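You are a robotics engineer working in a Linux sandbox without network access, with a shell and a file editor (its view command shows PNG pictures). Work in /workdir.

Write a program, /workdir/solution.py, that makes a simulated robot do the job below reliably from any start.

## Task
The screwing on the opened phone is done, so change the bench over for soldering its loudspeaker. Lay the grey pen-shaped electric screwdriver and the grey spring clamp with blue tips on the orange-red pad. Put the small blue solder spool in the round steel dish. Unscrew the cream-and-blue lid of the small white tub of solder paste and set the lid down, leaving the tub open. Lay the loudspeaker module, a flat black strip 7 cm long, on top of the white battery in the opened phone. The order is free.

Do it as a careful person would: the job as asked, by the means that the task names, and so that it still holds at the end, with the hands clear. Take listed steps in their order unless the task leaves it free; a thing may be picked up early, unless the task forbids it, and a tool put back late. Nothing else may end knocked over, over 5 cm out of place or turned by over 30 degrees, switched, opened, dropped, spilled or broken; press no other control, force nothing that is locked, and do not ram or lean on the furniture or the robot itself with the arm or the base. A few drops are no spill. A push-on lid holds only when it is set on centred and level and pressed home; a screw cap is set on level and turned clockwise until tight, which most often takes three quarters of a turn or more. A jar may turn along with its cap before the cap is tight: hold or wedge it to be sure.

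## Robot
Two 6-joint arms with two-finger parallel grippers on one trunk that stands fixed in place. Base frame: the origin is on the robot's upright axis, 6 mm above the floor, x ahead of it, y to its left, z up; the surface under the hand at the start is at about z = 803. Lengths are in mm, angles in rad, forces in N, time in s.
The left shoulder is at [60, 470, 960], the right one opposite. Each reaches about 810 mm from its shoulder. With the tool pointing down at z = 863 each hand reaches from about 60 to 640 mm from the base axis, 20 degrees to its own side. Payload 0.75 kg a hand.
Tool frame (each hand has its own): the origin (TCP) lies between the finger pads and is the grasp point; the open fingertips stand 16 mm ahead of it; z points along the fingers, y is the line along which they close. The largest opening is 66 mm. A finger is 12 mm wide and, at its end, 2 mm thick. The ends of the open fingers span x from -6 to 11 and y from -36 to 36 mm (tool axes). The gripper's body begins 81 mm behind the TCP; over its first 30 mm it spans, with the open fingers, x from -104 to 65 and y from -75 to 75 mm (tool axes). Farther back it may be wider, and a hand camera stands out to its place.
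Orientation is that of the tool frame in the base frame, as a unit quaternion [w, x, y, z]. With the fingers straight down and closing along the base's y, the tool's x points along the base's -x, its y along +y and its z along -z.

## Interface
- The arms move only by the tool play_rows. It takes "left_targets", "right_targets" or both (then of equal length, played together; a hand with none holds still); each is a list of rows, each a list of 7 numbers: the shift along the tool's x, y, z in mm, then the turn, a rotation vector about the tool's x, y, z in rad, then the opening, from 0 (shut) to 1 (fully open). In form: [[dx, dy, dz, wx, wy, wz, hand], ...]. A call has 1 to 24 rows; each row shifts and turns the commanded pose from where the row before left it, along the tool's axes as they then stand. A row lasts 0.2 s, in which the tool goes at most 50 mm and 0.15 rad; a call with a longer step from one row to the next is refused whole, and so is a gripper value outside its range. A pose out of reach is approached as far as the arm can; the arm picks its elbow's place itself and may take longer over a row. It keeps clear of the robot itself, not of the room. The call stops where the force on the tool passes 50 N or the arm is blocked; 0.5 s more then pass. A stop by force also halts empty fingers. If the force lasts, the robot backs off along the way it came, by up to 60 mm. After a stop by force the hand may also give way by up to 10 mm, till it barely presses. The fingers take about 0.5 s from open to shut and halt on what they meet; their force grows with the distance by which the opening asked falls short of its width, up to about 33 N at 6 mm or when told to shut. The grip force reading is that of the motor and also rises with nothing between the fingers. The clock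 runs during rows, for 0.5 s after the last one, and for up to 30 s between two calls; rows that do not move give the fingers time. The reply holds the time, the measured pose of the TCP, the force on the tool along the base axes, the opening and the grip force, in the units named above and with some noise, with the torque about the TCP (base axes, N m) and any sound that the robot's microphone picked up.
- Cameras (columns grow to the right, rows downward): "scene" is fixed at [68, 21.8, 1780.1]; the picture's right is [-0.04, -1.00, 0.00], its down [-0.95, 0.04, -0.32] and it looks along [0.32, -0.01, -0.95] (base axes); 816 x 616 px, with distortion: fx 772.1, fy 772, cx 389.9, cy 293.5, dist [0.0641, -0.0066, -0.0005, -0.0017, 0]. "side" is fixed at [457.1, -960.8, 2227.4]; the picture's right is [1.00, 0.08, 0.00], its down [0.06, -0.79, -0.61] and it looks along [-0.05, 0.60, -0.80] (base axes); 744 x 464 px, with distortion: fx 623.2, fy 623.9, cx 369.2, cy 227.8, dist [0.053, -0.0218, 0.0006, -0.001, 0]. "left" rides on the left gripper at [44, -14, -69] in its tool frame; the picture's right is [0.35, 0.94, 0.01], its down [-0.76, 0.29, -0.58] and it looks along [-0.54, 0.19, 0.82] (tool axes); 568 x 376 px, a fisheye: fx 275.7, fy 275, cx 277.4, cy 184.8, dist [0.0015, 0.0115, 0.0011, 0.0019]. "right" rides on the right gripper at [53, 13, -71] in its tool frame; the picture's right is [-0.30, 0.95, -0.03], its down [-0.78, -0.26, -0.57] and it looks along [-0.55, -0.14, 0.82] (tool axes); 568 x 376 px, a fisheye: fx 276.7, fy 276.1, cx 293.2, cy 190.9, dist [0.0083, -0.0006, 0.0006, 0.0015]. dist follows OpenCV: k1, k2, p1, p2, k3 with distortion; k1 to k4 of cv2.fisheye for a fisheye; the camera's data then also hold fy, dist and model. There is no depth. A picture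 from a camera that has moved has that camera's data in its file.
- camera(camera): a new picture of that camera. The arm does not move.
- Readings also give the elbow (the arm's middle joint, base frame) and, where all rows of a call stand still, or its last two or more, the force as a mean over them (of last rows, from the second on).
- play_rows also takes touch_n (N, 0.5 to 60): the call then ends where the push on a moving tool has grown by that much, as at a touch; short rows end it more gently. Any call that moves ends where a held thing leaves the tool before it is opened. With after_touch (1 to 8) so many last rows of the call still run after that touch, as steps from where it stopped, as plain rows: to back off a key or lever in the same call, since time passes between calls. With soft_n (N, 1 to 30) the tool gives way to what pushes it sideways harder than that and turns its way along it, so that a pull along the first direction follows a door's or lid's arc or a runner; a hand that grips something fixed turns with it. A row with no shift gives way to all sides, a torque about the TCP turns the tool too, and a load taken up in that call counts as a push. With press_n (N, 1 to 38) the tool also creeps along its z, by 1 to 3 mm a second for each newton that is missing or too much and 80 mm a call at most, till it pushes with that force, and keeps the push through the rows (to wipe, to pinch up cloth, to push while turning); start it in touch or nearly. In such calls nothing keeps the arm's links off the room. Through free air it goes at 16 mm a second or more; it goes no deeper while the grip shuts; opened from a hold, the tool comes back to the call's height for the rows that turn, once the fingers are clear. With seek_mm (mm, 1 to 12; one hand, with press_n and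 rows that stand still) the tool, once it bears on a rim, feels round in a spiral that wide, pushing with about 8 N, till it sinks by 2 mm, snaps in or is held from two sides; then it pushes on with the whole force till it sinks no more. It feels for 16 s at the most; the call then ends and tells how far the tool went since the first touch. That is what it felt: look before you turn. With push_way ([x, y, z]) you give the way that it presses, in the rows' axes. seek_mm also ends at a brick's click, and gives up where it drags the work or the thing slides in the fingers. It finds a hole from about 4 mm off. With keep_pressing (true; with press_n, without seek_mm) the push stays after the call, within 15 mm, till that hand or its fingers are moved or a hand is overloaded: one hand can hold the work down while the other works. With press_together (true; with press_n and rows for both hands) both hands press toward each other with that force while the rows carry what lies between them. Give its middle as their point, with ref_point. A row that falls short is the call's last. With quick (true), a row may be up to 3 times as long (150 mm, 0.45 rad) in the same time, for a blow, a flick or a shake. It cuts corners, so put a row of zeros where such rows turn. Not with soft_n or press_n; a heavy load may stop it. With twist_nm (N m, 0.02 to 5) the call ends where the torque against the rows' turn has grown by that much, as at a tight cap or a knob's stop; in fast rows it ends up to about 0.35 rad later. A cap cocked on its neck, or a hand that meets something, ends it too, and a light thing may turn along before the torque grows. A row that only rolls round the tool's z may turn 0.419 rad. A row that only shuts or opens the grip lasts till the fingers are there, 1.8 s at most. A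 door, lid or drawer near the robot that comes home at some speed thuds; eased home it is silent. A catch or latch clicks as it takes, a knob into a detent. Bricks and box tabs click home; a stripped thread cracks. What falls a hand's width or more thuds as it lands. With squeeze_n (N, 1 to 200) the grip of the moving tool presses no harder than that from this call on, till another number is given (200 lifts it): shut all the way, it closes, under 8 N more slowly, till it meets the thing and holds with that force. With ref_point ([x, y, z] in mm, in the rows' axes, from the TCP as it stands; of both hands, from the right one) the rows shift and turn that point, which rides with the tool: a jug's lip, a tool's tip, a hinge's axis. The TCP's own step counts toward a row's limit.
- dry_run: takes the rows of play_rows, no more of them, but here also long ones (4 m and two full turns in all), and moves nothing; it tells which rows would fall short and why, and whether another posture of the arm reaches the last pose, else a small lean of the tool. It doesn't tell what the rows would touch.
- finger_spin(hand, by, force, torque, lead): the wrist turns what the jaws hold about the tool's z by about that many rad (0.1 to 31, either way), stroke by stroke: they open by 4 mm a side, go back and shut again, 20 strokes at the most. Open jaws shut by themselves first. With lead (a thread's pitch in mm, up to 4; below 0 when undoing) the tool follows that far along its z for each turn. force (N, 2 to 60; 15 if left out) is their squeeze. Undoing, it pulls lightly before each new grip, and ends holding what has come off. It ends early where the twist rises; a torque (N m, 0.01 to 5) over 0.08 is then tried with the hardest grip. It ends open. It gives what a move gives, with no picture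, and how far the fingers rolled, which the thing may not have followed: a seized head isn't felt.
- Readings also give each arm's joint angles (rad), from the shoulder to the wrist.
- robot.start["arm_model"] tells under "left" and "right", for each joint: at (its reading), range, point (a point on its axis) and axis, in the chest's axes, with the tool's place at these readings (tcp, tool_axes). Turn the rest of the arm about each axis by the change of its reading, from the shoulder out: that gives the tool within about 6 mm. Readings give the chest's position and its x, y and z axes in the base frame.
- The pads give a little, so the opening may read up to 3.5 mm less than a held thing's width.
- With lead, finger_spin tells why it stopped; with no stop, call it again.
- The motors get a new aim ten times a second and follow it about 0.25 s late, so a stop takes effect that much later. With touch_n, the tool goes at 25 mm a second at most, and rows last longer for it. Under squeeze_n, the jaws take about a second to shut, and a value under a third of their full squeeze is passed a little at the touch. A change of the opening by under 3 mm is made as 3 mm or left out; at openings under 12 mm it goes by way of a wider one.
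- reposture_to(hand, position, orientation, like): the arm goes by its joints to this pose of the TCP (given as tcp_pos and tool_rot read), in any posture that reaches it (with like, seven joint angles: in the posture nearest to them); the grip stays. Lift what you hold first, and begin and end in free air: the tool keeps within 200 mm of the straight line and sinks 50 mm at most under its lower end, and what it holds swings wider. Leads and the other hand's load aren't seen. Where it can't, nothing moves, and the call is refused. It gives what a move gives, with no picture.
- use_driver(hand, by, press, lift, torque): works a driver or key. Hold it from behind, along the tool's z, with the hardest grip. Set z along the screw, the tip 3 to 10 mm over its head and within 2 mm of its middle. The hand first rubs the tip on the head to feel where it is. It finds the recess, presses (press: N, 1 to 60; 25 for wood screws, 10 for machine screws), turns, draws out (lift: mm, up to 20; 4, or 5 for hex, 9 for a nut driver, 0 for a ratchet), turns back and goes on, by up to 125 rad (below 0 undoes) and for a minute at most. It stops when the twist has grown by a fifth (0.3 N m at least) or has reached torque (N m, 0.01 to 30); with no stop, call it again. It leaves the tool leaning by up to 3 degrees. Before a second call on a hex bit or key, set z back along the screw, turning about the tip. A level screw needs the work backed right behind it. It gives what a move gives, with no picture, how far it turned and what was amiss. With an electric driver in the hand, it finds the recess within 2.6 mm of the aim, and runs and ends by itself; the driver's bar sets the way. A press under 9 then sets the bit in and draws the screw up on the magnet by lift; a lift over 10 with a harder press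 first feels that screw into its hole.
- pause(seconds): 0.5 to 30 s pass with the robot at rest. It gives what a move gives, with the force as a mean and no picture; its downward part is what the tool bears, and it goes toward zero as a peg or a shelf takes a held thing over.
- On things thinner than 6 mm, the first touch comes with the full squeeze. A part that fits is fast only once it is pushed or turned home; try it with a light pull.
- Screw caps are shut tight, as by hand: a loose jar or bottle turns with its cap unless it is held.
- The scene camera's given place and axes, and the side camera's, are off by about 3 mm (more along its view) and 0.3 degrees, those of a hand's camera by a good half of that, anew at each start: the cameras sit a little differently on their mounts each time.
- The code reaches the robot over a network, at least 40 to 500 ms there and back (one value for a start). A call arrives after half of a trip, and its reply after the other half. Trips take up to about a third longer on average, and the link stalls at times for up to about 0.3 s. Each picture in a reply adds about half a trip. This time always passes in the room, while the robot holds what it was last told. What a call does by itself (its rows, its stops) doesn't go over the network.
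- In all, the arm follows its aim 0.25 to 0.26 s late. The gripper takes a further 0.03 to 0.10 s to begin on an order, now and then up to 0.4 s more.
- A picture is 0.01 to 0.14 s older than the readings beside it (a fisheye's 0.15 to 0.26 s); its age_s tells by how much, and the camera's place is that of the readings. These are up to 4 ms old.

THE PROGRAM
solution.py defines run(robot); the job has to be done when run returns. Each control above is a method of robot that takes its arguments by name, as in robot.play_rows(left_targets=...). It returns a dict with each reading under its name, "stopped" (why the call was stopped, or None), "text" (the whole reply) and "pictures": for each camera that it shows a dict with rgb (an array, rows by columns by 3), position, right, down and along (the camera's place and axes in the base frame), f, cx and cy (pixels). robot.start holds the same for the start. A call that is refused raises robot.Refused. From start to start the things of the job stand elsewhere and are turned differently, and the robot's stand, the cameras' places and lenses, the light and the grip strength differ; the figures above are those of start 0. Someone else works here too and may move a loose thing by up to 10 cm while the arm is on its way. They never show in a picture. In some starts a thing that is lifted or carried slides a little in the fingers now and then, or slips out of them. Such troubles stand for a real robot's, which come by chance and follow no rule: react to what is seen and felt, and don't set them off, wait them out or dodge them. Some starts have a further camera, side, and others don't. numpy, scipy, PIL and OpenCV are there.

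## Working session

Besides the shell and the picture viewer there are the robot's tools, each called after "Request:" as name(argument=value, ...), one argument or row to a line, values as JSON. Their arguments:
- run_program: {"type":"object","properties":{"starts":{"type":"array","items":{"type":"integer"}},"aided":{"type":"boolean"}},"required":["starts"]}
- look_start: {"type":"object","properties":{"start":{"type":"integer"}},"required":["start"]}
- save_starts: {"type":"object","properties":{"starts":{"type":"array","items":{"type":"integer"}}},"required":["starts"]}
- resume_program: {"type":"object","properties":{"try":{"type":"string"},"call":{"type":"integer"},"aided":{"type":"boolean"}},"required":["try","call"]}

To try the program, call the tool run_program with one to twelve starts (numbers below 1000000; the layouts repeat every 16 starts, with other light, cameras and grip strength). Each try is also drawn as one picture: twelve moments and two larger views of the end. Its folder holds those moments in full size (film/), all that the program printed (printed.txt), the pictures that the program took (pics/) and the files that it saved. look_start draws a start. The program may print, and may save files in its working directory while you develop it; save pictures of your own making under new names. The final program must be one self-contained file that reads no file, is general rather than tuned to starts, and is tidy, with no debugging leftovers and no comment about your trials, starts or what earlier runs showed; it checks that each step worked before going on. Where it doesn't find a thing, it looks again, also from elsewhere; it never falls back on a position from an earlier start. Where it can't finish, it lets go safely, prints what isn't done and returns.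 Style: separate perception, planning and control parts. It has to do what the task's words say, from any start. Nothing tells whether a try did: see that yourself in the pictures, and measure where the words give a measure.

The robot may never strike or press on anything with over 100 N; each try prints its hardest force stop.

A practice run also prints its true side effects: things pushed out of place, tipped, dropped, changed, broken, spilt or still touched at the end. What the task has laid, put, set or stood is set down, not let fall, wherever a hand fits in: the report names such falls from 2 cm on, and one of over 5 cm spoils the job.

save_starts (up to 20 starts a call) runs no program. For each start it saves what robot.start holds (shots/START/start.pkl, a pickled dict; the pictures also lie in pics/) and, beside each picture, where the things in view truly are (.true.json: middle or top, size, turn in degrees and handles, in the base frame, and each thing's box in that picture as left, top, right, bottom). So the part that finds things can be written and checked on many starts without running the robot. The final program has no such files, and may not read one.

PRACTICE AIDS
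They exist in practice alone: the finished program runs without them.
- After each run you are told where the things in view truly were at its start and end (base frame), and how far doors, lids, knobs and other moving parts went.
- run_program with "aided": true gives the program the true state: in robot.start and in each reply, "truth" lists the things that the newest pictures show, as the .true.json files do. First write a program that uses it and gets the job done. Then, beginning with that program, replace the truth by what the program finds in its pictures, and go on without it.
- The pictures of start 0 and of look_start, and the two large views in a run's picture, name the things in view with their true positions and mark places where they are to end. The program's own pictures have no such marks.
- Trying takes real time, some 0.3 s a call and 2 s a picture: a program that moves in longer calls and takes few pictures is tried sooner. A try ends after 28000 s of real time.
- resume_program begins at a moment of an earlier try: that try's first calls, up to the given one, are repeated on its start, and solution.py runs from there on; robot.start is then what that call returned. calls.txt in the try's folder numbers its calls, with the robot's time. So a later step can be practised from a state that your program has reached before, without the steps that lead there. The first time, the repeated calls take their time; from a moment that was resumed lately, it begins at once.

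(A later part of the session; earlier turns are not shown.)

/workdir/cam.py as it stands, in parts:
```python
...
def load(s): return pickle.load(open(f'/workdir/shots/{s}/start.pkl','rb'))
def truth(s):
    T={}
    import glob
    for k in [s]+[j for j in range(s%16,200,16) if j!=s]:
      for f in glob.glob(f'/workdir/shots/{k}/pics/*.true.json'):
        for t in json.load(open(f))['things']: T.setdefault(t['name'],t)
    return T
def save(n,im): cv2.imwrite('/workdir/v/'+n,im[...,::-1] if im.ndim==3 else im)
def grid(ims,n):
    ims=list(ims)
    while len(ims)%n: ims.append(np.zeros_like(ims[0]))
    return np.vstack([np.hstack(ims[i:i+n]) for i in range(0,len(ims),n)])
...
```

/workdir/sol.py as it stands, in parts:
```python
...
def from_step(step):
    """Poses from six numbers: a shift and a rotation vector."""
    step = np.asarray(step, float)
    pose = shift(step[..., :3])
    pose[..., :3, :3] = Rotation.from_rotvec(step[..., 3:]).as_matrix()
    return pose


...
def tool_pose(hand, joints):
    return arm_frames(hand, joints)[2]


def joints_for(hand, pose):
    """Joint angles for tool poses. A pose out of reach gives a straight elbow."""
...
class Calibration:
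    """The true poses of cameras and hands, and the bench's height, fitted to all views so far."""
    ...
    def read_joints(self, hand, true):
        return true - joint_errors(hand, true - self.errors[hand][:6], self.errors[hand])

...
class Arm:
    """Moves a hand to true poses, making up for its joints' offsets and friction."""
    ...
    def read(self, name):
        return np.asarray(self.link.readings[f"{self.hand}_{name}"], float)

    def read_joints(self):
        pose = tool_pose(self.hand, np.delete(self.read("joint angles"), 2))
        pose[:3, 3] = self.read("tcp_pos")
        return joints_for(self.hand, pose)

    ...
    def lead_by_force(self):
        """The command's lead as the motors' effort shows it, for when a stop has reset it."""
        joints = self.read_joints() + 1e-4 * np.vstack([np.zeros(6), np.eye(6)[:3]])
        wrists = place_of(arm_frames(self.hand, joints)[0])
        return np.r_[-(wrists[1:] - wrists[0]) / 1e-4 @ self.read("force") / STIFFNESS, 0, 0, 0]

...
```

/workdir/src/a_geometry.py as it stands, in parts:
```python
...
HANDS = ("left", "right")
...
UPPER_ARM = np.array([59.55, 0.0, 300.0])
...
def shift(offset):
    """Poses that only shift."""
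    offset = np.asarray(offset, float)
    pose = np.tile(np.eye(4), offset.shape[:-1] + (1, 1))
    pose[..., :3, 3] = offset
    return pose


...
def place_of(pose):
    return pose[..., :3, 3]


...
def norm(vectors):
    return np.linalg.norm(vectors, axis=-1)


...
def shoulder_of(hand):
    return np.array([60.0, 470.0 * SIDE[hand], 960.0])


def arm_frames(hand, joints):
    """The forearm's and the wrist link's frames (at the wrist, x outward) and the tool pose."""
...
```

```bash
cd /workdir && cat runs/007_start0/trace.txt | cut -c1-170; ls runs/007_start0 runs/007_start0/film
```

```text
1  move l 1 [ 298.8  478.6 1000.1] miss [-1.2 -1.4  0.1] 0.6 F [13.7  0.5  3. ] w 66.1
2  move r 1 [ 300.8 -480.1  999.4] miss [ 0.8 -0.1 -0.6] 1.5 F [13.9 -0.3  3.2] w 66.1
3  locate microscope ['s'] (array([380.5,  91.1, 804.3]), 3, 0.996, 0.88) 0.3s
3  locate pad ['s'] (array([540.6,  -9.8, 804.3]), 3, 1.009, 0.58) 0.3s
4  move l 1 [288.5 233.8 951.4] miss [ 1.   2.5 -2.9] 1.0 F [-8.8  9.8 -0.4] w 66.1
6  add left [157.] h 808.5 [-0.  -0.  -0.2  0.3  0.4 -0.1] 1.3s
7  move l 1 [325.5 281.  904.2] miss [ 0.  -2.5 -0.1] 0.7 F [ 0.7 -1.7  6.3] w 66.1
9  add left [301.] h 805.6 [-0.  -0.1 -0.1 -0.4 -0.7 -0.5] 1.6s
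11  move l 1 [315.2 198.3 878.1] miss [ 1.   1.1 -1.2] 0.4 F [-10.1  10.8  -1.3] w 66.1
13  add left [458.] h 804.2 [-0.1  0.2  0.   0.1 -0.1 -0.4] 1.3s
15  move l 1 [317.3 154.7 865.6] miss [-0.9  1.2 -0.5] 0.6 F [  9.6 -12.   -3.3] w 66.1
17  add left [495.] h 803.6 [ 0.   0.1  0.1 -1.2 -0.   0.9] 1.2s
18  move l 1 [325.5 181.7 864.5] miss [ 0.5 -0.8  0.2] 0.2 F [-7.7  8.6  0.3] w 66.1
20  add left [681.] h 803.0 [ 0.  -0.2 -0.   0.2 -0.1  0.1] 1.6s
22  move l 1 [298.5 479.2 998.9] miss [-1.5 -0.8 -1.1] 0.9 F [ 3.1 -1.2 -9.5] w 66.1
24  move r 1 [ 309.1 -130.9  950.8] miss [ 0.4  0.4 -3.5] 0.5 F [-1.1  0.1 -8.2] w 66.1
26  add right [284.] h 803.2 [-0.   0.1 -0.  -0.8 -0.1 -0.7] 1.9s
27  move r 1 [ 346.8 -188.6  892.4] miss [ 0.1  1.6 -1.8] 0.4 F [3.3 2.  5.7] w 66.1
29  add right [265.] h 802.7 [ 0.3 -0.2  0.3  1.3  0.6 -1. ] 2.1s
31  move r 1 [ 475.9 -115.   903.5] miss [ 1.4 -1.3 -0.8] 0.4 F [-21.5 -19.5  -4.9] w 66.1
33  add right [310.] h 803.2 [-0.4  0.2  0.3  1.1  0.   0.4] 1.8s
34  move r 1 [320.9  21.3 871.1] miss [-1.2  0.6 -3.2] 0.8 F [14.7 18.7 -3.4] w 66.1
36  add right [224.] h 803.4 [-0.1  0.1 -0.6 -1.2 -1.4 -0.7] 0.9s
37  move r 1 [ 412.1 -106.5  884.9] miss [-1.5 -0.1  0.6] 0.6 F [ 3.5  2.1 -7.6] w 66.1
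39  add right [534.] h 803.5 [ 0.2  0.2  0.  -0.7 -1.3 -0.6] 1.8s
40  move r 1 [ 296.3 -477.2 1000.2] miss [-3.7  2.8  0.2] 1.7 F [ 4.8  1.3 -6.1] w 66.1
41  locate microscope ['s'] (array([385.4,  92.1, 803.7]), -4, 1.0, 0.58) 0.3s
41  locate pad ['s'] (array([544.4,  -9.1, 803.6]), 2, 1.007, 0.59) 0.3s
41  add scene [534.] h 803.5 [0. 0. 0. 0. 0. 0.] 0.7s
41  locate phone ['s', 'r', 'r'] (array([348. ,  -6.8, 803.5]), 276, 1.003, 0.79) 1.0s
41  locate dish ['s', 'r', 'r'] (array([336.7, 328.8, 803.4]), 2, 1.008, 0.77) 0.4s
41  locate spool ['s', 'r', 'r'] (array([331.7, 244.2, 802.9]), 7, 0.988, 0.86) 0.4s
41  locate tub ['s', 'r', 'r'] (array([356.7, 118.6, 803.3]), 280, 1.003, 0.87) 1.6s
41  locate screwdriver ['s', 'r', 'r'] (array([413.5, -92.3, 803.8]), 280, 1.038, 0.75) 1.2s
41  locate clamp ['s', 'r', 'r'] (array([ 353.1, -242. ,  803.7]), 358, 1.138, 0.73) 2.3s
41  locate loudspeaker ['s', 'r', 'r'] (array([371.7,  87.9, 803.3]), 3, 1.018, 0.73) 1.1s
41 survey
42  move l 1 [335.  248.8 851.5] miss [ 3.3  4.6 -0. ] 0.8 F [-9.1  8.1  1. ] w 66.1
44  add left [485.] h 803.7 [-0.1  0.2 -0.   0.4  1.  -0.4] 2.1s
44  locate spool ['l'] (array([331.2, 243.9, 804. ]), 4, 0.971, 0.76) 0.1s
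44 approach spool left cost 1 [-0.   0.  15.5] yaw 130 pitch 0 goal [336.7 328.8 805.4]
47  move l 1 [330.6 243.9 850.3] miss [-0.6 -0.1  0. ] 0.1 F [-0.4 -1.6 -9.9] w 44.1
48  move l 1 [331.4 243.3 819.3] miss [ 0.2 -0.6 -0.2] 0.4 F [ 1.8 -2.7  6.3] w 44.1
49  grip (np.float64(32.41850512953737), 20, 'spool') 31.9 17.9 [331.4 243.3 819.1]
50  move l 1 [331.2 244.1 848.8] miss [-0.2  0.8 -1. ] 0.3 F [ -0.5  -1.  -10.8] w 31.9
50 take 
52  move l 1 [338.2 329.1 849.7] miss [ 1.2  0.9 -0.2] 0.5 F [-10.6   5.1   2.5] w 31.9
54  add left [169.] h 803.7 [-0.   0.1 -0.3  0.5 -0.5  0.6] 1.3s
54  locate dish ['l'] None 0.1s
54  locate dish ['l'] (array([337.2, 331. , 803.7]), 1, 0.973, 0.59) 0.1s
56  move l 1 [338.4 327.3 821.7] miss [ 1.4 -0.9  2.2] 0.6 F [ 1.1  0.6 15.7] w 31.9
59  move l 1 [335.1 329.2 852. ] miss [-0.2  0.5  0.3] 0.2 F [  0.6   0.4 -10.6] w 46.0
60 set_down 
62  add left [220.] h 803.6 [-0.1  0.4 -0.1  3.3 -0.1  1.4] 1.9s
62  locate spool ['l'] (array([338.7, 327.5, 805.7]), 7, 0.981, 0.91) 0.1s
62 transfer spool 
63  move l 1 [ 296.3  478.2 1000.8] miss [-3.7 -1.8  0.8] 1.0 F [ 2.2 -0.7 -8.9] w 65.7
65  move r 1 [ 419.8 -132.9  847.1] miss [-0.6 -1.3 -4.5] 0.7 F [-0.5 -1.9 -8.4] w 66.1
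67  add right [100.] h 803.8 [ 0.2  0.1  0.3 -0.7 -0.5 -0.6] 1.6s
67  locate screwdriver ['r'] (array([412.8, -91.3, 804.6]), 280, 1.006, 0.74) 0.4s
67 approach screwdriver right cost 15 [22.1  0.   5.3] yaw 0 pitch 22 goal [542.4 -11.1 816.7]
73  move r 1 [ 418.9 -123.5  839.1] miss [ 0.3  1.2 -0.1] 0.4 F [13.8 10.7 -5.3] w 25.8
76  move r 1 [ 413.3 -113.7  806.2] miss [-3.3 -0.7 -3.8] 0.6 F [13.2  9.8 -7.1] w 25.8
77  grip (np.float64(18.720537643216744), 200.0, 'screwdriver') 16.0 33.1 [ 412.7 -114.1  806.3]
78  move r 1 [ 416.2 -126.2  834.5] miss [ 1.4 -0.4 -1.1] 0.3 F [13.9 11.  -7.6] w 16.0
78 take 
80  move r 2 [524.7 -26.2 834.5] miss [-0.1 -0.4 -1.1] 0.3 F [4.8 4.1 4.6] w 16.0
82  move r 1 [526.3 -24.4 823.8] miss [1.4 1.4 6.4] 0.8 F [ 2.8  3.5 12.6] w 16.0
85  move r 1 [517.4 -36.  851.7] miss [-0.8 -1.  -0. ] 0.5 F [ 1.6  0.7 -8.1] w 25.1
86 set_down 
88  add right [159.] h 803.8 [ 0.2  0.4  0.   0.5 -0.5  0.7] 1.4s
88  locate screwdriver ['r'] (array([541. ,  -5.3, 817.2]), 230, 1.0, 0.67) 0.3s
88 transfer screwdriver 
89  move r 1 [ 343.1 -238.8  858. ] miss [4.3 2.7 6.2] 1.5 F [ 9.7 11.8 -3.9] w 66.1
91  add right [297.] h 803.6 [ 0.   0.5  0.2 -2.3  1.8 -1.6] 1.6s
91  locate clamp ['r'] (array([ 352.9, -241.4,  804. ]), 358, 1.126, 0.75) 0.6s
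91 approach clamp right cost 32 [3.4 0.  4. ] yaw -180 pitch 22 goal [554.4 -65.1 816.5]
93  move r 1 [ 342.4 -241.1  842. ] miss [-0.4 -0.1  0.6] 0.1 F [0.3 1.8 6.9] w 33.8
94  move r 1 [ 355.4 -242.1  807.9] miss [-0.9 -0.6 -0.1] 0.2 F [-8.1 -8.2  5.4] w 33.8
95  grip (np.float64(20.26681431842207), 22, 'clamp') 20.9 20.0 [ 356.6 -241.1  807.6]
96  move r 1 [ 341.7 -242.3  839.2] miss [-1.4 -1.6 -1.8] 0.6 F [ 9.5 10.4 -9.1] w 20.9
96 take 
101  move r 1 [556.8 -63.4 840.6] miss [-0.5 -0.5 -0.3] 0.3 F [-1.6 -0.8 -8.3] w 20.9
103  move r 1 [559.  -62.2 823.3] miss [1.7 0.8 4.2] 1.1 F [ 0.7 -1.6  7.2] w 20.9
105  move r 1 [545.  -68.5 846.9] miss [-1.7 -0.5 -4.7] 0.9 F [22.2 18.3 -4.2] w 36.9
106 set_down 
108  add right [87.] h 803.6 [ 0.4  0.3  0.1 -0.8 -0.1  0.5] 1.7s
108  locate clamp ['r'] (array([559.1, -61. , 817. ]), 30, 1.172, 0.56) 0.7s
108 transfer clamp 
109  move r 1 [ 297.9 -481.4 1002.3] miss [-2.1 -1.4  2.3] 2.5 F [14.4  0.9  2.7] w 65.7
112  move l 2 [354.4  95.6 845.9] miss [-0.9  1.2 -5.6] 0.9 F [-0.1  0.6 -9.1] w 65.7
114  add left [419.] h 803.6 [-0.1 -0.4  0.  -0.9  0.9  0.2] 1.8s
114  locate loudspeaker ['l'] (array([372.7,  88.2, 805.1]), 2, 1.006, 0.55) 0.3s
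114 approach loudspeaker left cost 67 [16.1 -0.  -0.5] yaw -3 pitch 12 goal [348.   -6.8 813.5]
115 TROUBLE no free way for the left arm
117  move l 1 [367.  107.8 852.4] miss [ 1.3 -2.6  0.8] 0.4 F [ 10.7 -16.   -3.8] w 66.1
119  add left [480.] h 803.6 [-0.3 -0.3 -0.  -0.2  0.5  0. ] 2.1s
119  locate loudspeaker ['l'] (array([372.4,  88.1, 804.7]), 2, 1.0, 0.73) 0.3s
119 approach loudspeaker left cost 65 [16.  -0.  -0.5] yaw -15 pitch 12 goal [348.   -6.8 813.5]
125  move l 2 [385.2  88.5 821.9] miss [ 0.3 -0.9  0.8] 0.3 F [ 12.5 -16.2  -4.6] w 30.0
127  move l 1 [388.6  89.7 804.5] miss [0.2 1.  0.3] 0.2 F [ 1.4 -2.1  5. ] w 30.0
128  grip (np.float64(17.002274693563557), 20, 'loudspeaker') 16.7 19.4 [388.3  90.3 803. ]
130  move l 1 [386.4  90.1 821.9] miss [ 1.6 -1.   2. ] 0.5 F [  9.2 -11.6  -6.5] w 16.7
130 take 
132  move l 1 [345.3   8.6 820.5] miss [-0.7 -0.5 -1.3] 0.3 F [-7.4 13.5  1.5] w 16.7
134  add left [253.] h 803.6 [ 0.7 -0.2  0.1 -0.8 -0.7  0.1] 1.8s
134  locate phone ['l'] None 0.5s
134  locate phone ['l'] None 1.1s
135 TROUBLE the left arm stopped: stopped in row 19 (left hand): the held thing left the tool; the commanded pose is now the measured one
137  move l 3 [371.9 109.4 849.5] miss [-0.7  0.5 -2.1] 0.2 F [-8.4 14.   0.3] w 9.9
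runs/007_start0:
calls.txt
film
film.png
log.pkl
pics
printed.txt
solution.py
trace.txt

runs/007_start0/film:
00_0s.png
01_19s.png
02_46s.png
03_70s.png
04_94s.png
05_115s.png
06_134s.png
07_166s.png
08_199s.png
09_241s.png
10_288s.png
11_322s.png
```

View /workdir/runs/007_start0/film.png

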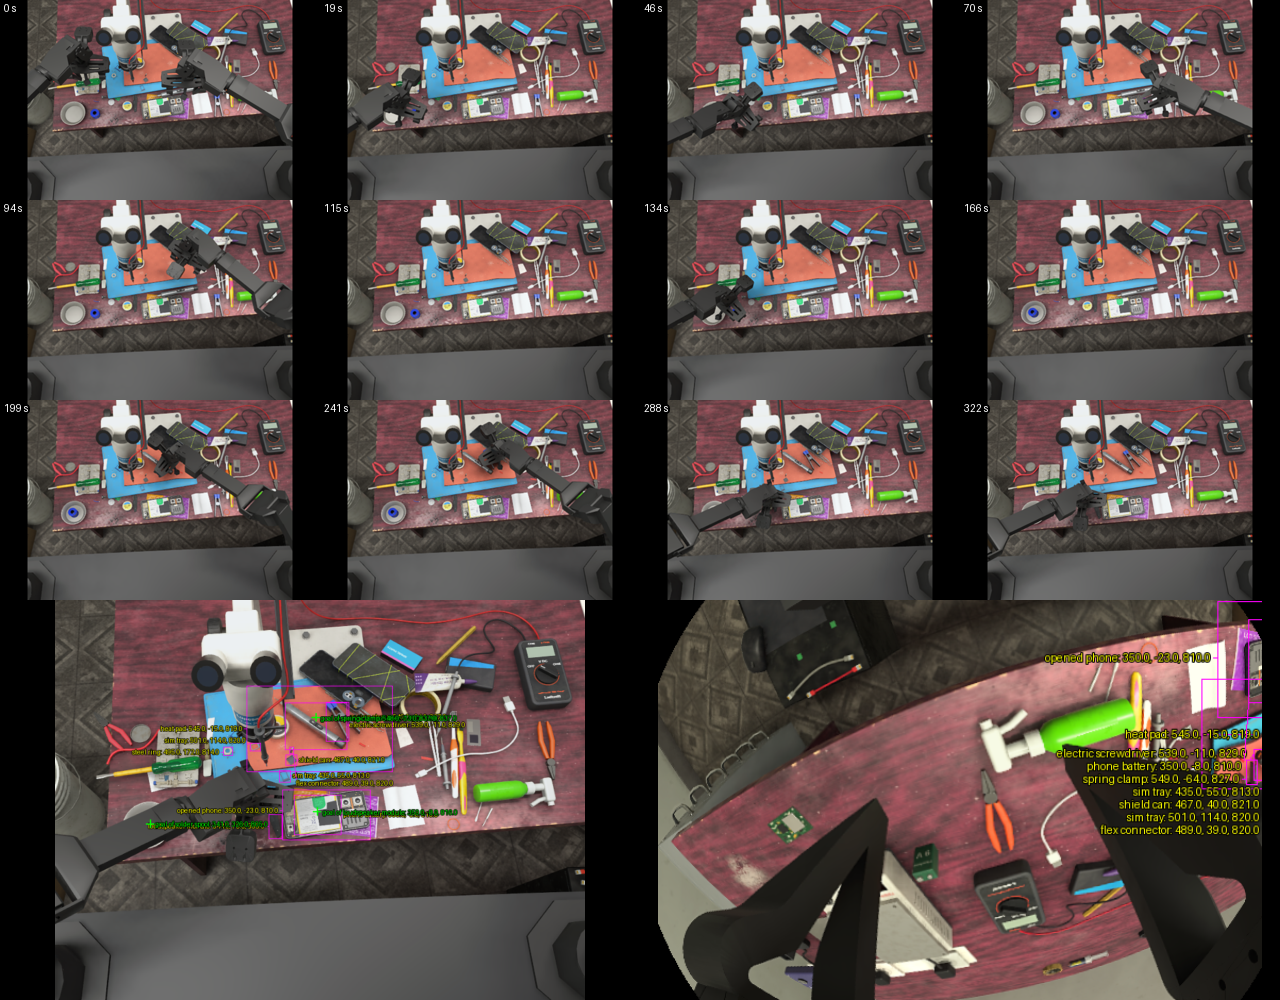

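```bash
cd /workdir && export OMP_NUM_THREADS=1 OPENBLAS_NUM_THREADS=1 && cat > lg.py <<'EOF'
import pickle,sys,numpy as np,cam,cv2
def log(r): return pickle.load(open(f'/workdir/runs/{r}/log.pkl','rb'))
def moves(L):
    last={}
    for i,(n,k,r) in enumerate(L):
        T=r.get('truth') or [];T=T['things'] if isinstance(T,dict) else T
        names=[t['name'] for t in T]
        for t in T:
            if names.count(t['name'])>1 or t['name'] in('phone screw','sim tray'): continue
            p=np.r_[t.get('centre',t.get('top')),t.get('yaw',0)]
            if t['name'] in last and np.abs(p-last[t['name']]).max()>1.5: print(i,n,t['name'],last[t['name']],'->',p)
            if t['name'] not in last or np.abs(p-last[t['name']]).max()>1.5: last[t['name']]=p
def pics(L,idx,n=2,name='p.jpg'):
    ims=[]
    for i in idx:
        im=np.ascontiguousarray(list(L[i][2]['pictures'].values())[0]['rgb']);im=cv2.resize(im,(568,376));cv2.putText(im,str(i),(5,20),0,.7,(255,255,0),2);ims.append(im)
    cam.save(name,cam.grid(ims,n))
if __name__=='__main__':
    L=log(sys.argv[1])
    if len(sys.argv)>2: pics(L,[int(a) for a in sys.argv[2:]],3 if len(sys.argv)>6 else 2)
    else: moves(L)
EOF
python3 lg.py 007_start0; python3 lg.py 007_start0 54 62 108 114 119 134; python3 -c "
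import cam
for s in (0,6,12):
  T=cam.truth(s)
  for n in ('heat pad','solder paste tub','phone battery','parts dish','electric screwdriver','spring clamp'): print(s,T[n])" | cut -c1-220
```

```text
50 play_rows solder spool [ 339.  233.  816. -147.] -> [ 338.  234.  846. -147.]
51 play_rows solder spool [ 338.  234.  846. -147.] -> [ 343.  317.  844. -142.]
52 play_rows solder spool [ 343.  317.  844. -142.] -> [ 346.  320.  843. -141.]
55 play_rows solder spool [ 346.  320.  843. -141.] -> [ 347.  318.  821. -142.]
64 play_rows parts dish [338. 329. 805. -74.] -> [341. 326. 805. -75.]
77 play_rows electric screwdriver [413. -95. 812. -80.] -> [410. -96. 813. -81.]
77 play_rows loosen button [ 416. -108.  822.    0.] -> [ 412. -109.  822.    0.]
77 play_rows tighten button [414. -92. 822.   0.] -> [409. -92. 823.   0.]
78 play_rows electric screwdriver [410. -96. 813. -81.] -> [ 413. -108.  840.  -81.]
78 play_rows loosen button [ 412. -109.  822.    0.] -> [ 415. -122.  850.    0.]
78 play_rows tighten button [409. -92. 823.   0.] -> [ 413. -105.  850.    0.]
78 play_rows screwdriver bit [398. -10. 813.   0.] -> [400. -23. 842.   0.]
79 play_rows electric screwdriver [ 413. -108.  840.  -81.] -> [ 539.  -13.  845. -131.]
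79 play_rows loosen button [ 415. -122.  850.    0.] -> [530. -23. 854.   0.]
79 play_rows tighten button [ 413. -105.  850.    0.] -> [542. -10. 855.   0.]
80 play_rows electric screwdriver [ 539.  -13.  845. -131.] -> [ 539.  -13.  841. -131.]
80 play_rows loosen button [530. -23. 854.   0.] -> [530. -23. 850.   0.]
80 play_rows tighten button [542. -10. 855.   0.] -> [541. -10. 851.   0.]
81 play_rows electric screwdriver [ 539.  -13.  841. -131.] -> [ 539.  -11.  829. -130.]
81 play_rows loosen button [530. -23. 850.   0.] -> [531. -21. 840.   0.]
81 play_rows tighten button [541. -10. 851.   0.] -> [542.  -8. 839.   0.]
95 play_rows clamp arm [ 358. -252.  810.    0.] -> [ 359. -250.  810.    0.]
96 play_rows spring clamp [ 348. -240.  810.   -2.] -> [ 334. -240.  842.   -2.]
96 play_rows clamp arm [ 359. -250.  810.    0.] -> [ 344. -252.  843.    0.]
97 play_rows spring clamp [ 334. -240.  842.   -2.] -> [548. -68. 838.  29.]
97 play_rows clamp arm [ 344. -252.  843.    0.] -> [563. -72. 839.   0.]
98 play_rows spring clamp [548. -68. 838.  29.] -> [550. -63. 844.  30.]
98 play_rows clamp arm [563. -72. 839.   0.] -> [565. -68. 845.   0.]
99 play_rows spring clamp [550. -63. 844.  30.] -> [549. -66. 840.  29.]
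99 play_rows clamp arm [565. -68. 845.   0.] -> [564. -71. 840.   0.]
100 play_rows spring clamp [549. -66. 840.  29.] -> [546. -66. 837.  29.]
100 play_rows clamp arm [564. -71. 840.   0.] -> [561. -71. 838.   0.]
101 play_rows spring clamp [546. -66. 837.  29.] -> [548. -66. 843.  30.]
101 play_rows clamp arm [561. -71. 838.   0.] -> [563. -71. 844.   0.]
102 play_rows spring clamp [548. -66. 843.  30.] -> [552. -65. 833.  29.]
102 play_rows clamp arm [563. -71. 844.   0.] -> [566. -70. 833.   0.]
103 play_rows spring clamp [552. -65. 833.  29.] -> [550. -65. 827.  29.]
103 play_rows clamp arm [566. -70. 833.   0.] -> [564. -69. 827.   0.]
128 play_rows solder paste tub [358. 116. 812. -82.] -> [358. 137. 812. -64.]
128 play_rows loudspeaker module [373.  86. 805.   2.] -> [374.  91. 805.  -5.]
128 play_rows tub lid [358. 116. 823. -82.] -> [358. 137. 823. -64.]
129 play_rows loudspeaker module [374.  91. 805.  -5.] -> [368.  93. 816.  -5.]
130 play_rows loudspeaker module [368.  93. 816.  -5.] -> [372.  90. 824.  -5.]
131 play_rows loudspeaker module [372.  90. 824.  -5.] -> [347. -10. 830.  84.]
132 play_rows loudspeaker module [347. -10. 830.  84.] -> [344.  -7. 822.  84.]
135 play_rows loudspeaker module [344.  -7. 822.  84.] -> [344.  78. 805.  17.]
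135 play_rows phone battery [349. -10. 810. -84.] -> [350.  -8. 810. -84.]
0 {'name': 'heat pad', 'centre': [545.0, -15.0, 819.0], 'size': [297.0, 186.0, 12.0], 'yaw': -87.0, 'tilt': 0, 'foot_top_z': [813.0, 825.0], 'box': [398, 224, 466, 317]}
0 {'name': 'solder paste tub', 'centre': [358.0, 116.0, 812.0], 'size': [35.0, 35.0, 18.0], 'yaw': -82.0, 'tilt': 0, 'foot_top_z': [803.0, 821.0]}
0 {'name': 'phone battery', 'centre': [349.0, -10.0, 810.0], 'size': [84.0, 71.0, 5.0], 'yaw': -84.0, 'tilt': 0, 'foot_top_z': [808.0, 813.0], 'box': [346, 250, 372, 277]}
0 {'name': 'parts dish', 'top': [338.0, 329.0, 805.0], 'size': [46.0, 46.0], 'yaw': -74.0}
0 {'name': 'electric screwdriver', 'centre': [413.0, -95.0, 812.0], 'size': [154.0, 17.0, 17.0], 'yaw': -80.0, 'tilt': 4, 'foot_top_z': [802.0, 822.0], 'box': [375, 266, 387, 319]}
0 {'name': 'spring clamp', 'centre': [348.0, -240.0, 810.0], 'size': [93.0, 24.0, 14.0], 'yaw': -2.0, 'tilt': 0, 'foot_top_z': [803.0, 816.0], 'box': [332, 332, 368, 342]}
6 {'name': 'heat pad', 'centre': [508.0, -125.0, 712.0], 'size': [259.0, 162.0, 10.0], 'yaw': -97.0, 'tilt': 0, 'foot_top_z': [706.0, 717.0], 'box': [284, 293, 390, 353]}
6 {'name': 'solder paste tub', 'centre': [348.0, 104.0, 706.0], 'size': [31.0, 31.0, 16.0], 'yaw': -110.0, 'tilt': 0, 'foot_top_z': [698.0, 713.0], 'box': [417, 271, 428, 276]}
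6 {'name': 'phone battery', 'centre': [339.0, -93.0, 704.0], 'size': [73.0, 62.0, 4.0], 'yaw': -93.0, 'tilt': 0, 'foot_top_z': [702.0, 706.0], 'box': [333, 262, 362, 280]}
6 {'name': 'parts dish', 'top': [376.0, 227.0, 699.0], 'size': [39.0, 39.0], 'yaw': -88.0}
6 {'name': 'electric screwdriver', 'centre': [383.0, -176.0, 706.0], 'size': [135.0, 15.0, 15.0], 'yaw': -89.0, 'tilt': 4, 'foot_top_z': [697.0, 715.0], 'box': [289, 280, 342, 289]}
6 {'name': 'spring clamp', 'centre': [307.0, -291.0, 703.0], 'size': [73.0, 19.0, 11.0], 'yaw': -11.0, 'tilt': 0, 'foot_top_z': [698.0, 708.0], 'box': [267, 254, 279, 276]}
12 {'name': 'heat pad', 'centre': [523.0, -75.0, 831.0], 'size': [300.0, 188.0, 12.0], 'yaw': -95.0, 'tilt': 0, 'foot_top_z': [825.0, 837.0], 'box': [408, 197, 502, 298]}
12 {'name': 'solder paste tub', 'centre': [353.0, 160.0, 824.0], 'size': [35.0, 35.0, 18.0], 'yaw': -99.0, 'tilt': 0, 'foot_top_z': [815.0, 833.0], 'box': [362, 211, 374, 216]}
12 {'name': 'phone battery', 'centre': [328.0, -44.0, 823.0], 'size': [85.0, 72.0, 5.0], 'yaw': -91.0, 'tilt': 0, 'foot_top_z': [820.0, 825.0], 'box': [375, 249, 407, 283]}
12 {'name': 'parts dish', 'top': [353.0, 321.0, 817.0], 'size': [48.0, 48.0], 'yaw': -96.0}
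12 {'name': 'electric screwdriver', 'centre': [381.0, -138.0, 825.0], 'size': [156.0, 17.0, 17.0], 'yaw': -87.0, 'tilt': 4, 'foot_top_z': [815.0, 835.0], 'box': [425, 278, 447, 308]}
12 {'name': 'spring clamp', 'centre': [313.0, -278.0, 821.0], 'size': [83.0, 21.0, 12.0], 'yaw': -5.0, 'tilt': 0, 'foot_top_z': [815.0, 827.0], 'box': [417, 329, 448, 341]}
```

View /workdir/v/p.jpg

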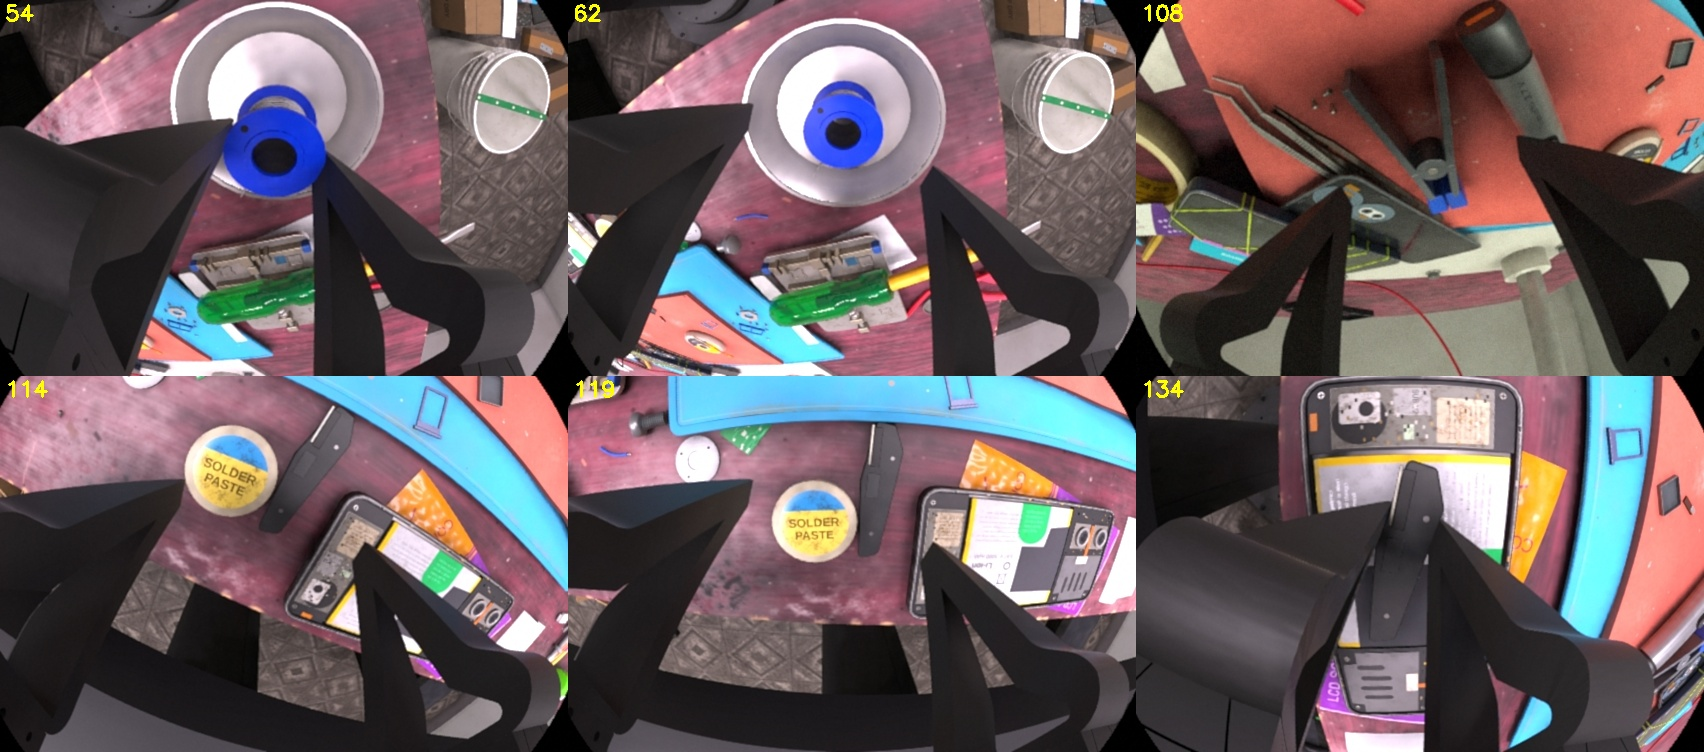

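```bash
cd /workdir && export OMP_NUM_THREADS=1 OPENBLAS_NUM_THREADS=1 && cat > t19.py <<'EOF'
from sol import *
from lg import log
import sys
np.set_printoptions(suppress=True,linewidth=200,precision=1)
class Lk: pass
def series(L,h):
    l=Lk();l.readings=L[0][2];a=Arm(l,h,Calibration());T=np.eye(4);out=[]
    for i,(n,k,r) in enumerate(L):
        if n=='camera': continue
        if r['stopped'] or 'out of reach' in r['text']: break
        l.readings=r;rows=k.get(h+'_targets',[]);way=[]
        for row in rows: T=T@from_step(row[:6]);way.append(T)
        out.append(dict(i=i,T=T,way=way,q=a.read_joints(),qr=np.delete(a.read('joint angles'),2),lf=a.lead_by_force(),t=r['t'],moved=len(rows) and np.abs(np.array(rows)[:,:6]).max()>0))
    T=np.array([o['T'] for o in out]);q=np.array([o['q'] for o in out]);lf=np.array([o['lf'] for o in out]);T0=tool_pose(h,q[0])
    f=lambda x:((joints_for(h,T0@from_step(x)@T)-q-lf)*[1,1,1,.4,.4,.4]).ravel()*1e3
    x=least_squares(f,np.zeros(6),loss='soft_l1',x_scale=[1,1,1,.003,.003,.003]).x
    for o in out: o['qc']=joints_for(h,T0@from_step(x)@o['T']);o['wq']=[joints_for(h,T0@from_step(x)@w) for w in o['way']]
    return out,x,f(x).reshape(-1,6).std(0)
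if __name__=='__main__':
  L=log(sys.argv[1])
  for h in sys.argv[2:]:
    out,x,sd=series(L,h);print(h,x*[1,1,1,1e3,1e3,1e3],sd)
    for p,o in zip(out,out[1:]):
        if o['moved'] or abs(o['q']-p['q'])[:3].max()>.0015: print(o['i'],len(o['way']),round(o['t']-p['t'],1),'dc',(o['qc']-p['qc'])[:3]*1e3,'dq',(o['q']-p['q'])[:3]*1e3,'lead',(o['qc']-o['q'])*1e3)
EOF
python3 t19.py 007_start0 right
```

```text
right [ -0.1  -0.3  -7.  -18.6  -5.5   1.6] [ 5.9 11.   5.5  2.   2.   2.8]
2 12 3.2 dc [-996.2 -826.  1009.6] dq [-1003.6  -816.1   996.2] lead [  4.  -24.   12.7  -4.8   0.6   8.4]
4 0 13.1 dc [0. 0. 0.] dq [-3.9 -0.7  1.6] lead [  7.9 -23.3  11.1  -4.8  -0.5  11.3]
23 14 3.7 dc [1018.6  660.5 -563.8] dq [1027.5  629.8 -534.5] lead [ -1.    7.7 -18.5   5.1   3.5  -3.4]
24 1 1.1 dc [-12.1 -47.3 -13.5] dq [ -6.5  -3.  -17. ] lead [ -6.7 -36.6 -14.9  10.2   1.9 -10.2]
25 0 1.4 dc [0. 0. 0.] dq [-1.7 -1.8  0.2] lead [ -5.  -34.8 -15.    7.2   2.2  -7.5]
27 16 6.6 dc [-166.9   30.8  237.6] dq [-165.5   -8.8  223.8] lead [-6.4  4.7 -1.2  6.4  2.1 -2.9]
30 24 8.3 dc [ -34.6  260.6 -451.6] dq [ -38.3  262.5 -443.2] lead [-2.7  1.8 -8.7  1.3 -1.8 -0.9]
31 17 4.3 dc [ -17.8  244.5 -446.3] dq [ -18.2  243.5 -441.5] lead [ -2.4   2.7 -13.6   3.1   4.5  -2.2]
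32 0 1.5 dc [0. 0. 0.] dq [-0. -2.  4.] lead [ -2.4   4.7 -17.6   3.1   8.4  -0.4]
34 12 5.7 dc [ 231.9 -234.9  568.2] dq [ 227.9 -187.9  542.3] lead [  1.6 -42.3   8.3  13.9  -9.5   4.8]
37 14 5.2 dc [-143.1  -81.7   -2. ] dq [-138.7  -84.4   11.4] lead [ -2.8 -39.5  -5.    0.2  -3.5  10.5]
40 17 6.6 dc [-861.8 -844.8  661.9] dq [-854.1 -867.   665.6] lead [-10.1 -17.1  -9.1  -0.5   4.3   0.4]
42 0 12.7 dc [0. 0. 0.] dq [-3.9 -0.5  0.1] lead [ -6.1 -16.6  -9.1  -0.5  -1.1  -0.6]
64 23 5.5 dc [ 665.6  919.1 -529.1] dq [ 658.7  894.6 -524.8] lead [  0.8   7.7 -12.9  11.4   0.1  -3.4]
65 1 1.1 dc [  7.9 -44.   -4.1] dq [ 6.5 -0.  -5.8] lead [  2.1 -36.3 -11.2  11.4  -9.3  -4.7]
68 2 4.7 dc [0. 0. 0.] dq [ 0.1 -2.1  1. ] lead [  1.8 -33.8 -10.8   6.4  -7.1  -0.9]
69 1 1.1 dc [16.3 61.4 13.5] dq [19.6 15.9  6. ] lead [-1.4 11.6 -3.3  9.9 -0.7 -0.6]
70 1 1.1 dc [ -9.1   3.9 -19. ] dq [-4.3 10.2 -8.7] lead [ -6.2   5.2 -13.6   5.1   1.3  -3.6]
71 1 1.1 dc [  0.1 -40.6  18.2] dq [-0.9 -1.4  2. ] lead [ -5.2 -34.    2.5   8.3  -8.   -4.6]
72 1 1.1 dc [ 5.  -5.2  1.7] dq [ 0.2 -0.1 -0.1] lead [ -0.4 -39.1   4.3  15.1  -9.8  -8.7]
73 1 1.2 dc [ 1.  -5.   1.8] dq [-0.2 -2.3 -0.4] lead [  0.8 -41.8   6.5   5.9  -9.4  -1.5]
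74 6 2.1 dc [ 24.4 111.1 -24.7] dq [22.2 65.4 -8.2] lead [  2.9   3.9 -10.    4.5  -8.5   4.2]
75 1 1.1 dc [  2.  -35.5  18.7] dq [ 1.8  1.7 -1.4] lead [  3.1 -33.3  10.2   7.4  -7.5  -3.9]
76 1 1.2 dc [ 0.1 -3.1  5.8] dq [ 2.6  0.6 13.2] lead [  0.6 -36.9   2.8   9.1  -1.2   0.7]
78 6 2.1 dc [-29.  -68.    8.7] dq [-24.4 -65.    6.8] lead [ -3.3 -40.    5.2   6.9   1.7   2.3]
79 16 4.5 dc [ 122.8  418.1 -735.2] dq [ 116.7  381.6 -723.3] lead [  2.8  -3.5  -6.8  -2.2 -11.    9. ]
80 1 1.1 dc [ 1.7  1.  21.3] dq [ 2.3  0.8 10.9] lead [ 2.2 -3.3  3.6  1.  -8.2 10.9]
81 4 1.7 dc [-4.8 21.8 17.2] dq [ 0.7 13.4 11.9] lead [ -3.4   5.1   8.9   8.8 -14.2   0.2]
82 2 1.3 dc [-1.3  8.1  5.5] dq [-2.1 -1.2  5.1] lead [ -2.6  14.4   9.3   5.5 -11.6  -1.6]
83 2 1.5 dc [0. 0. 0.] dq [-1.1  1.6  6.6] lead [-1.4 12.8  2.7  1.9 -4.3  1.4]
84 4 1.7 dc [  -4.9 -137.4   85.3] dq [ -3.5 -79.   86.2] lead [ -2.8 -45.6   1.8   5.1   3.5   4.9]
85 2 1.3 dc [ -0.7 -15.5 -24.7] dq [ -0.4 -14.8 -14.1] lead [ -3.  -46.3  -8.8   3.7  -6.8   3.2]
86 2 1.5 dc [0. 0. 0.] dq [-0.9 -1.6 -2.6] lead [ -2.1 -44.7  -6.2  -0.8  -9.    3.9]
89 14 7.2 dc [ 128.7 -734.3 1265.7] dq [ 120.2 -751.2 1248. ] lead [  6.3 -27.8  11.5  -4.5  -9.2  15.4]
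90 0 1.5 dc [0. 0. 0.] dq [ 1.3 -1.5  2.3] lead [  5.  -26.3   9.2  -2.4  -9.9  12.3]
93 1 1.1 dc [-13.9  78.4   4.9] dq [-8.5 43.3  3.8] lead [ -0.2   9.1  10.3  -5.6 -12.7  10.8]
94 7 2.3 dc [-34.2 113.7 -22. ] dq [-32.6 110.5  -0.9] lead [ -1.8  12.3 -10.9   2.1  -8.7   1.7]
95 2 1.9 dc [0. 0. 0.] dq [-2.   2.7 -2.6] lead [ 0.2  9.6 -8.2  1.9 -3.9  3.7]
96 6 2.1 dc [  35.3 -143.    24.4] dq [  30.3 -111.9   14.3] lead [  5.1 -21.5   1.8   3.    3.9   8.8]
97 20 4.8 dc [ -148.3   811.5 -1373.2] dq [ -140.5   783.9 -1352.6] lead [ -2.7   6.1 -18.8   6.2   2.   -2.4]
98 1 1.1 dc [  6.9 -41.5   0. ] dq [  3.1   2.8 -21.5] lead [  1.2 -38.2   2.7   4.1 -11.8   5.8]
99 1 1.2 dc [-5.9 -9.3 33.5] dq [-3.3  1.4  9.4] lead [ -1.4 -48.9  26.8  -2.  -20.7  13.6]
100 1 1.1 dc [  7.3 -10.8  10.1] dq [ 3.5 -6.4 21.9] lead [  2.4 -53.2  15.   -3.9 -14.2   6.3]
101 1 1.1 dc [ -6.3  -5.1 -24.2] dq [ -1.4  -4.2 -11.7] lead [ -2.5 -54.1   2.5  -4.6 -12.3   7.6]
102 5 1.8 dc [ 0.7 61.8 35.1] dq [-1.1 12.5 16.5] lead [ -0.6  -4.9  21.1   0.3 -25.3   5.1]
103 3 1.6 dc [ 4.8 13.2  8.4] dq [ 1.  -1.  27.2] lead [ 3.2  9.3  2.3  7.4 -1.2 -2.8]
104 2 1.5 dc [0. 0. 0.] dq [2.2 2.3 1.9] lead [ 1.   7.   0.4  7.3  1.1 -0.3]
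105 4 1.7 dc [   5.6 -139.2   78.1] dq [  5.2 -84.2  69.2] lead [  1.4 -48.1   9.4  -0.4  -7.2   2.7]
106 2 1.4 dc [0. 0. 0.] dq [ 2.2 -6.9 14.3] lead [ -0.8 -41.2  -4.9   6.6  -3.7  -2. ]
109 20 7.9 dc [ -789.6 -1185.   1108.2] dq [ -792.5 -1216.6  1099.1] lead [ 2.  -9.6  4.3 -0.9 -0.4 10.2]
110 0 5.9 dc [0. 0. 0.] dq [-5.  -0.2 -0.5] lead [ 7.  -9.4  4.8 -3.  -1.1 15.2]
```

```bash
cd /workdir && export OMP_NUM_THREADS=1 OPENBLAS_NUM_THREADS=1 && cat > t20.py <<'EOF'
from t19 import *
import glob
def G(h,q):
    f,w,t=arm_frames(h,q);reach=norm((place_of(w)+40*t[...,:3,Z]-shoulder_of(h))[...,:2]);el=UPPER_ARM[X]*np.cos(q[...,1])+UPPER_ARM[Z]*np.sin(q[...,1])
    return el/300,(reach-el)/300
for r in sys.argv[1:]:
  L=log(r)
  for h in HANDS:
    out,x,sd=series(L,h)
    T=np.array([o['T'] for o in out]);q=np.array([o['q'] for o in out]);lf=np.array([o['lf'] for o in out])*1e3;T0=tool_pose(h,q[0]);T0[:3,:3]=np.diag([-1,1,-1])
    e,f=G(h,q)
    def res(x):
        l=(joints_for(h,T0@shift(x[:3])@T)-q)*1e3
        return np.c_[l[:,0]-x[3]*lf[:,0],l[:,1]-x[4]*lf[:,1]-x[6]*e-x[7]*f,l[:,2]-x[5]*lf[:,2]-x[8]*f].ravel()
    s=least_squares(res,np.r_[0,0,0,1,1,1,0,0,0.],loss='soft_l1',f_scale=3);x=s.x
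    fr=[]
    for j in range(3):
        v=[(o['lf'][j]*1e3,np.sign(o['wq'][-1][j]-o['wq'][-3][j])) for p,o in zip(out,out[1:]) if o['moved'] and len(o['wq'])>3 and abs(o['wq'][-1][j]-o['wq'][-3][j])>.03]
        v=np.array(v);fr.append(' '.join(f'{np.mean(v[v[:,1]==d,0]):.0f}~{np.std(v[v[:,1]==d,0]):.0f}' if (v[:,1]==d).any() else '-' for d in (1,-1)))
    print(r,h[0],len(out),x[:3],(x[3:6]*100).round(),x[6:],'res',s.fun.reshape(-1,3).std(0),'|'.join(fr))
EOF
python3 t20.py 007_start0 006_start{1,3,4,7,9,10} 2>/dev/null; python3 - <<'EOF'
from lg import *
L=log('007_start0');R=[r for n,k,r in L[8:22] if n!='camera']
np.set_printoptions(suppress=True,precision=4)
for k in ('tcp_pos','tool_rot','joint angles','force','torque','elbow','gripper_width'): print(k,np.std([r['right_'+k] for r in R],0))
EOF
```

```text
007_start0 l 113 [-0.6  0.4 -2.1] [ 74.  90. 107.] [-17.1   7.   -0.6] res [2.4 4.5 4.2] 1~1 -1~1|14~2 -22~3|6~0 -7~1
007_start0 r 113 [-0.4 -1.1 -4.6] [-103.   93.  115.] [-18.2   1.4   0.3] res [5.4 5.9 5.6] 1~2 -2~1|15~2 -25~6|5~2 -7~1
006_start1 l 27 [-1.7 -0.4 -6. ] [ 20. 100.  84.] [-39.    3.2 -13.4] res [3.1 3.8 2.3] 0~0 -1~0|13~0 -19~0|5~0 -8~1
006_start1 r 27 [ 0.2  0.5 -8.2] [-12. 107. 101.] [-11.7  -4.5 -11.9] res [1.5 3.  2.4] 3~3 -0~0|13~6 -20~0|7~0 -8~1
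006_start3 l 27 [-0.8 -0.5 -5.2] [171. 103.  85.] [-25.6  -2.2  -5.7] res [2.7 2.7 3.1] 1~0 0~0|11~4 -16~0|7~0 -7~0
006_start3 r 27 [-0.3 -0.3 -0.8] [ 98. 109. 103.] [-21.1   5.9   8.9] res [1.4 1.5 2.2] 1~0 -2~0|13~2 -21~1|7~0 -9~0
006_start4 l 27 [-0.7  0.4 -5.8] [-21.  98.  73.] [-15.3  -0.1  -6.2] res [2.1 2.  3.7] 1~0 0~0|11~0 -22~0|7~2 -8~0
006_start4 r 27 [-0.1 -0.1 -5.1] [ 50. 109.  97.] [-11.1  -7.4  -8.1] res [1.8 2.5 2.2] 2~0 -1~0|14~0 -17~2|8~0 -9~1
006_start7 l 27 [-2.6 -2.  -6.9] [ 70.  96. 119.] [ -5.1  -0.6 -16.9] res [2.2 2.8 2.3] 4~0 -2~0|10~4 -16~0|5~0 -6~0
006_start7 r 27 [ 0.3  0.2 -6.1] [ 76.  99. 114.] [-7.5 -8.2  0.2] res [2.9 1.5 5.2] 1~1 -1~0|12~0 -20~0|7~0 -8~1
006_start9 l 27 [-0.1 -0.4 -5.9] [ 78.  92. 100.] [-13.1  -9.1  -3.8] res [2.9 2.8 3.4] 2~0 -1~0|17~0 -17~0|6~0 -6~0
006_start9 r 27 [-0.5 -0.4 -0.6] [ 43. 109.  92.] [-15.8   1.8   5.9] res [1.8 2.3 2.6] 1~1 0~0|12~2 -24~4|6~1 -7~1
006_start10 l 27 [ 0.3  0.3 -9.3] [ 93. 112. 108.] [-20.5 -12.7 -12.7] res [2.8 3.3 2. ] 2~0 0~1|11~4 -14~0|7~0 -5~0
006_start10 r 27 [ 0.9 -0.1 -2.3] [ 57. 111. 103.] [-20.1  -1.1  10.4] res [1.7 2.3 2.7] 2~1 -1~0|12~4 -20~2|6~0 -7~1
tcp_pos [0.04 0.   0.  ]
tool_rot [0. 0. 0. 0.]
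joint angles [0. 0. 0. 0. 0. 0. 0.]
force [0.2441 0.4534 0.4649]
torque [0.0209 0.0204 0.0233]
elbow [0. 0. 0.]
gripper_width 0.0
```

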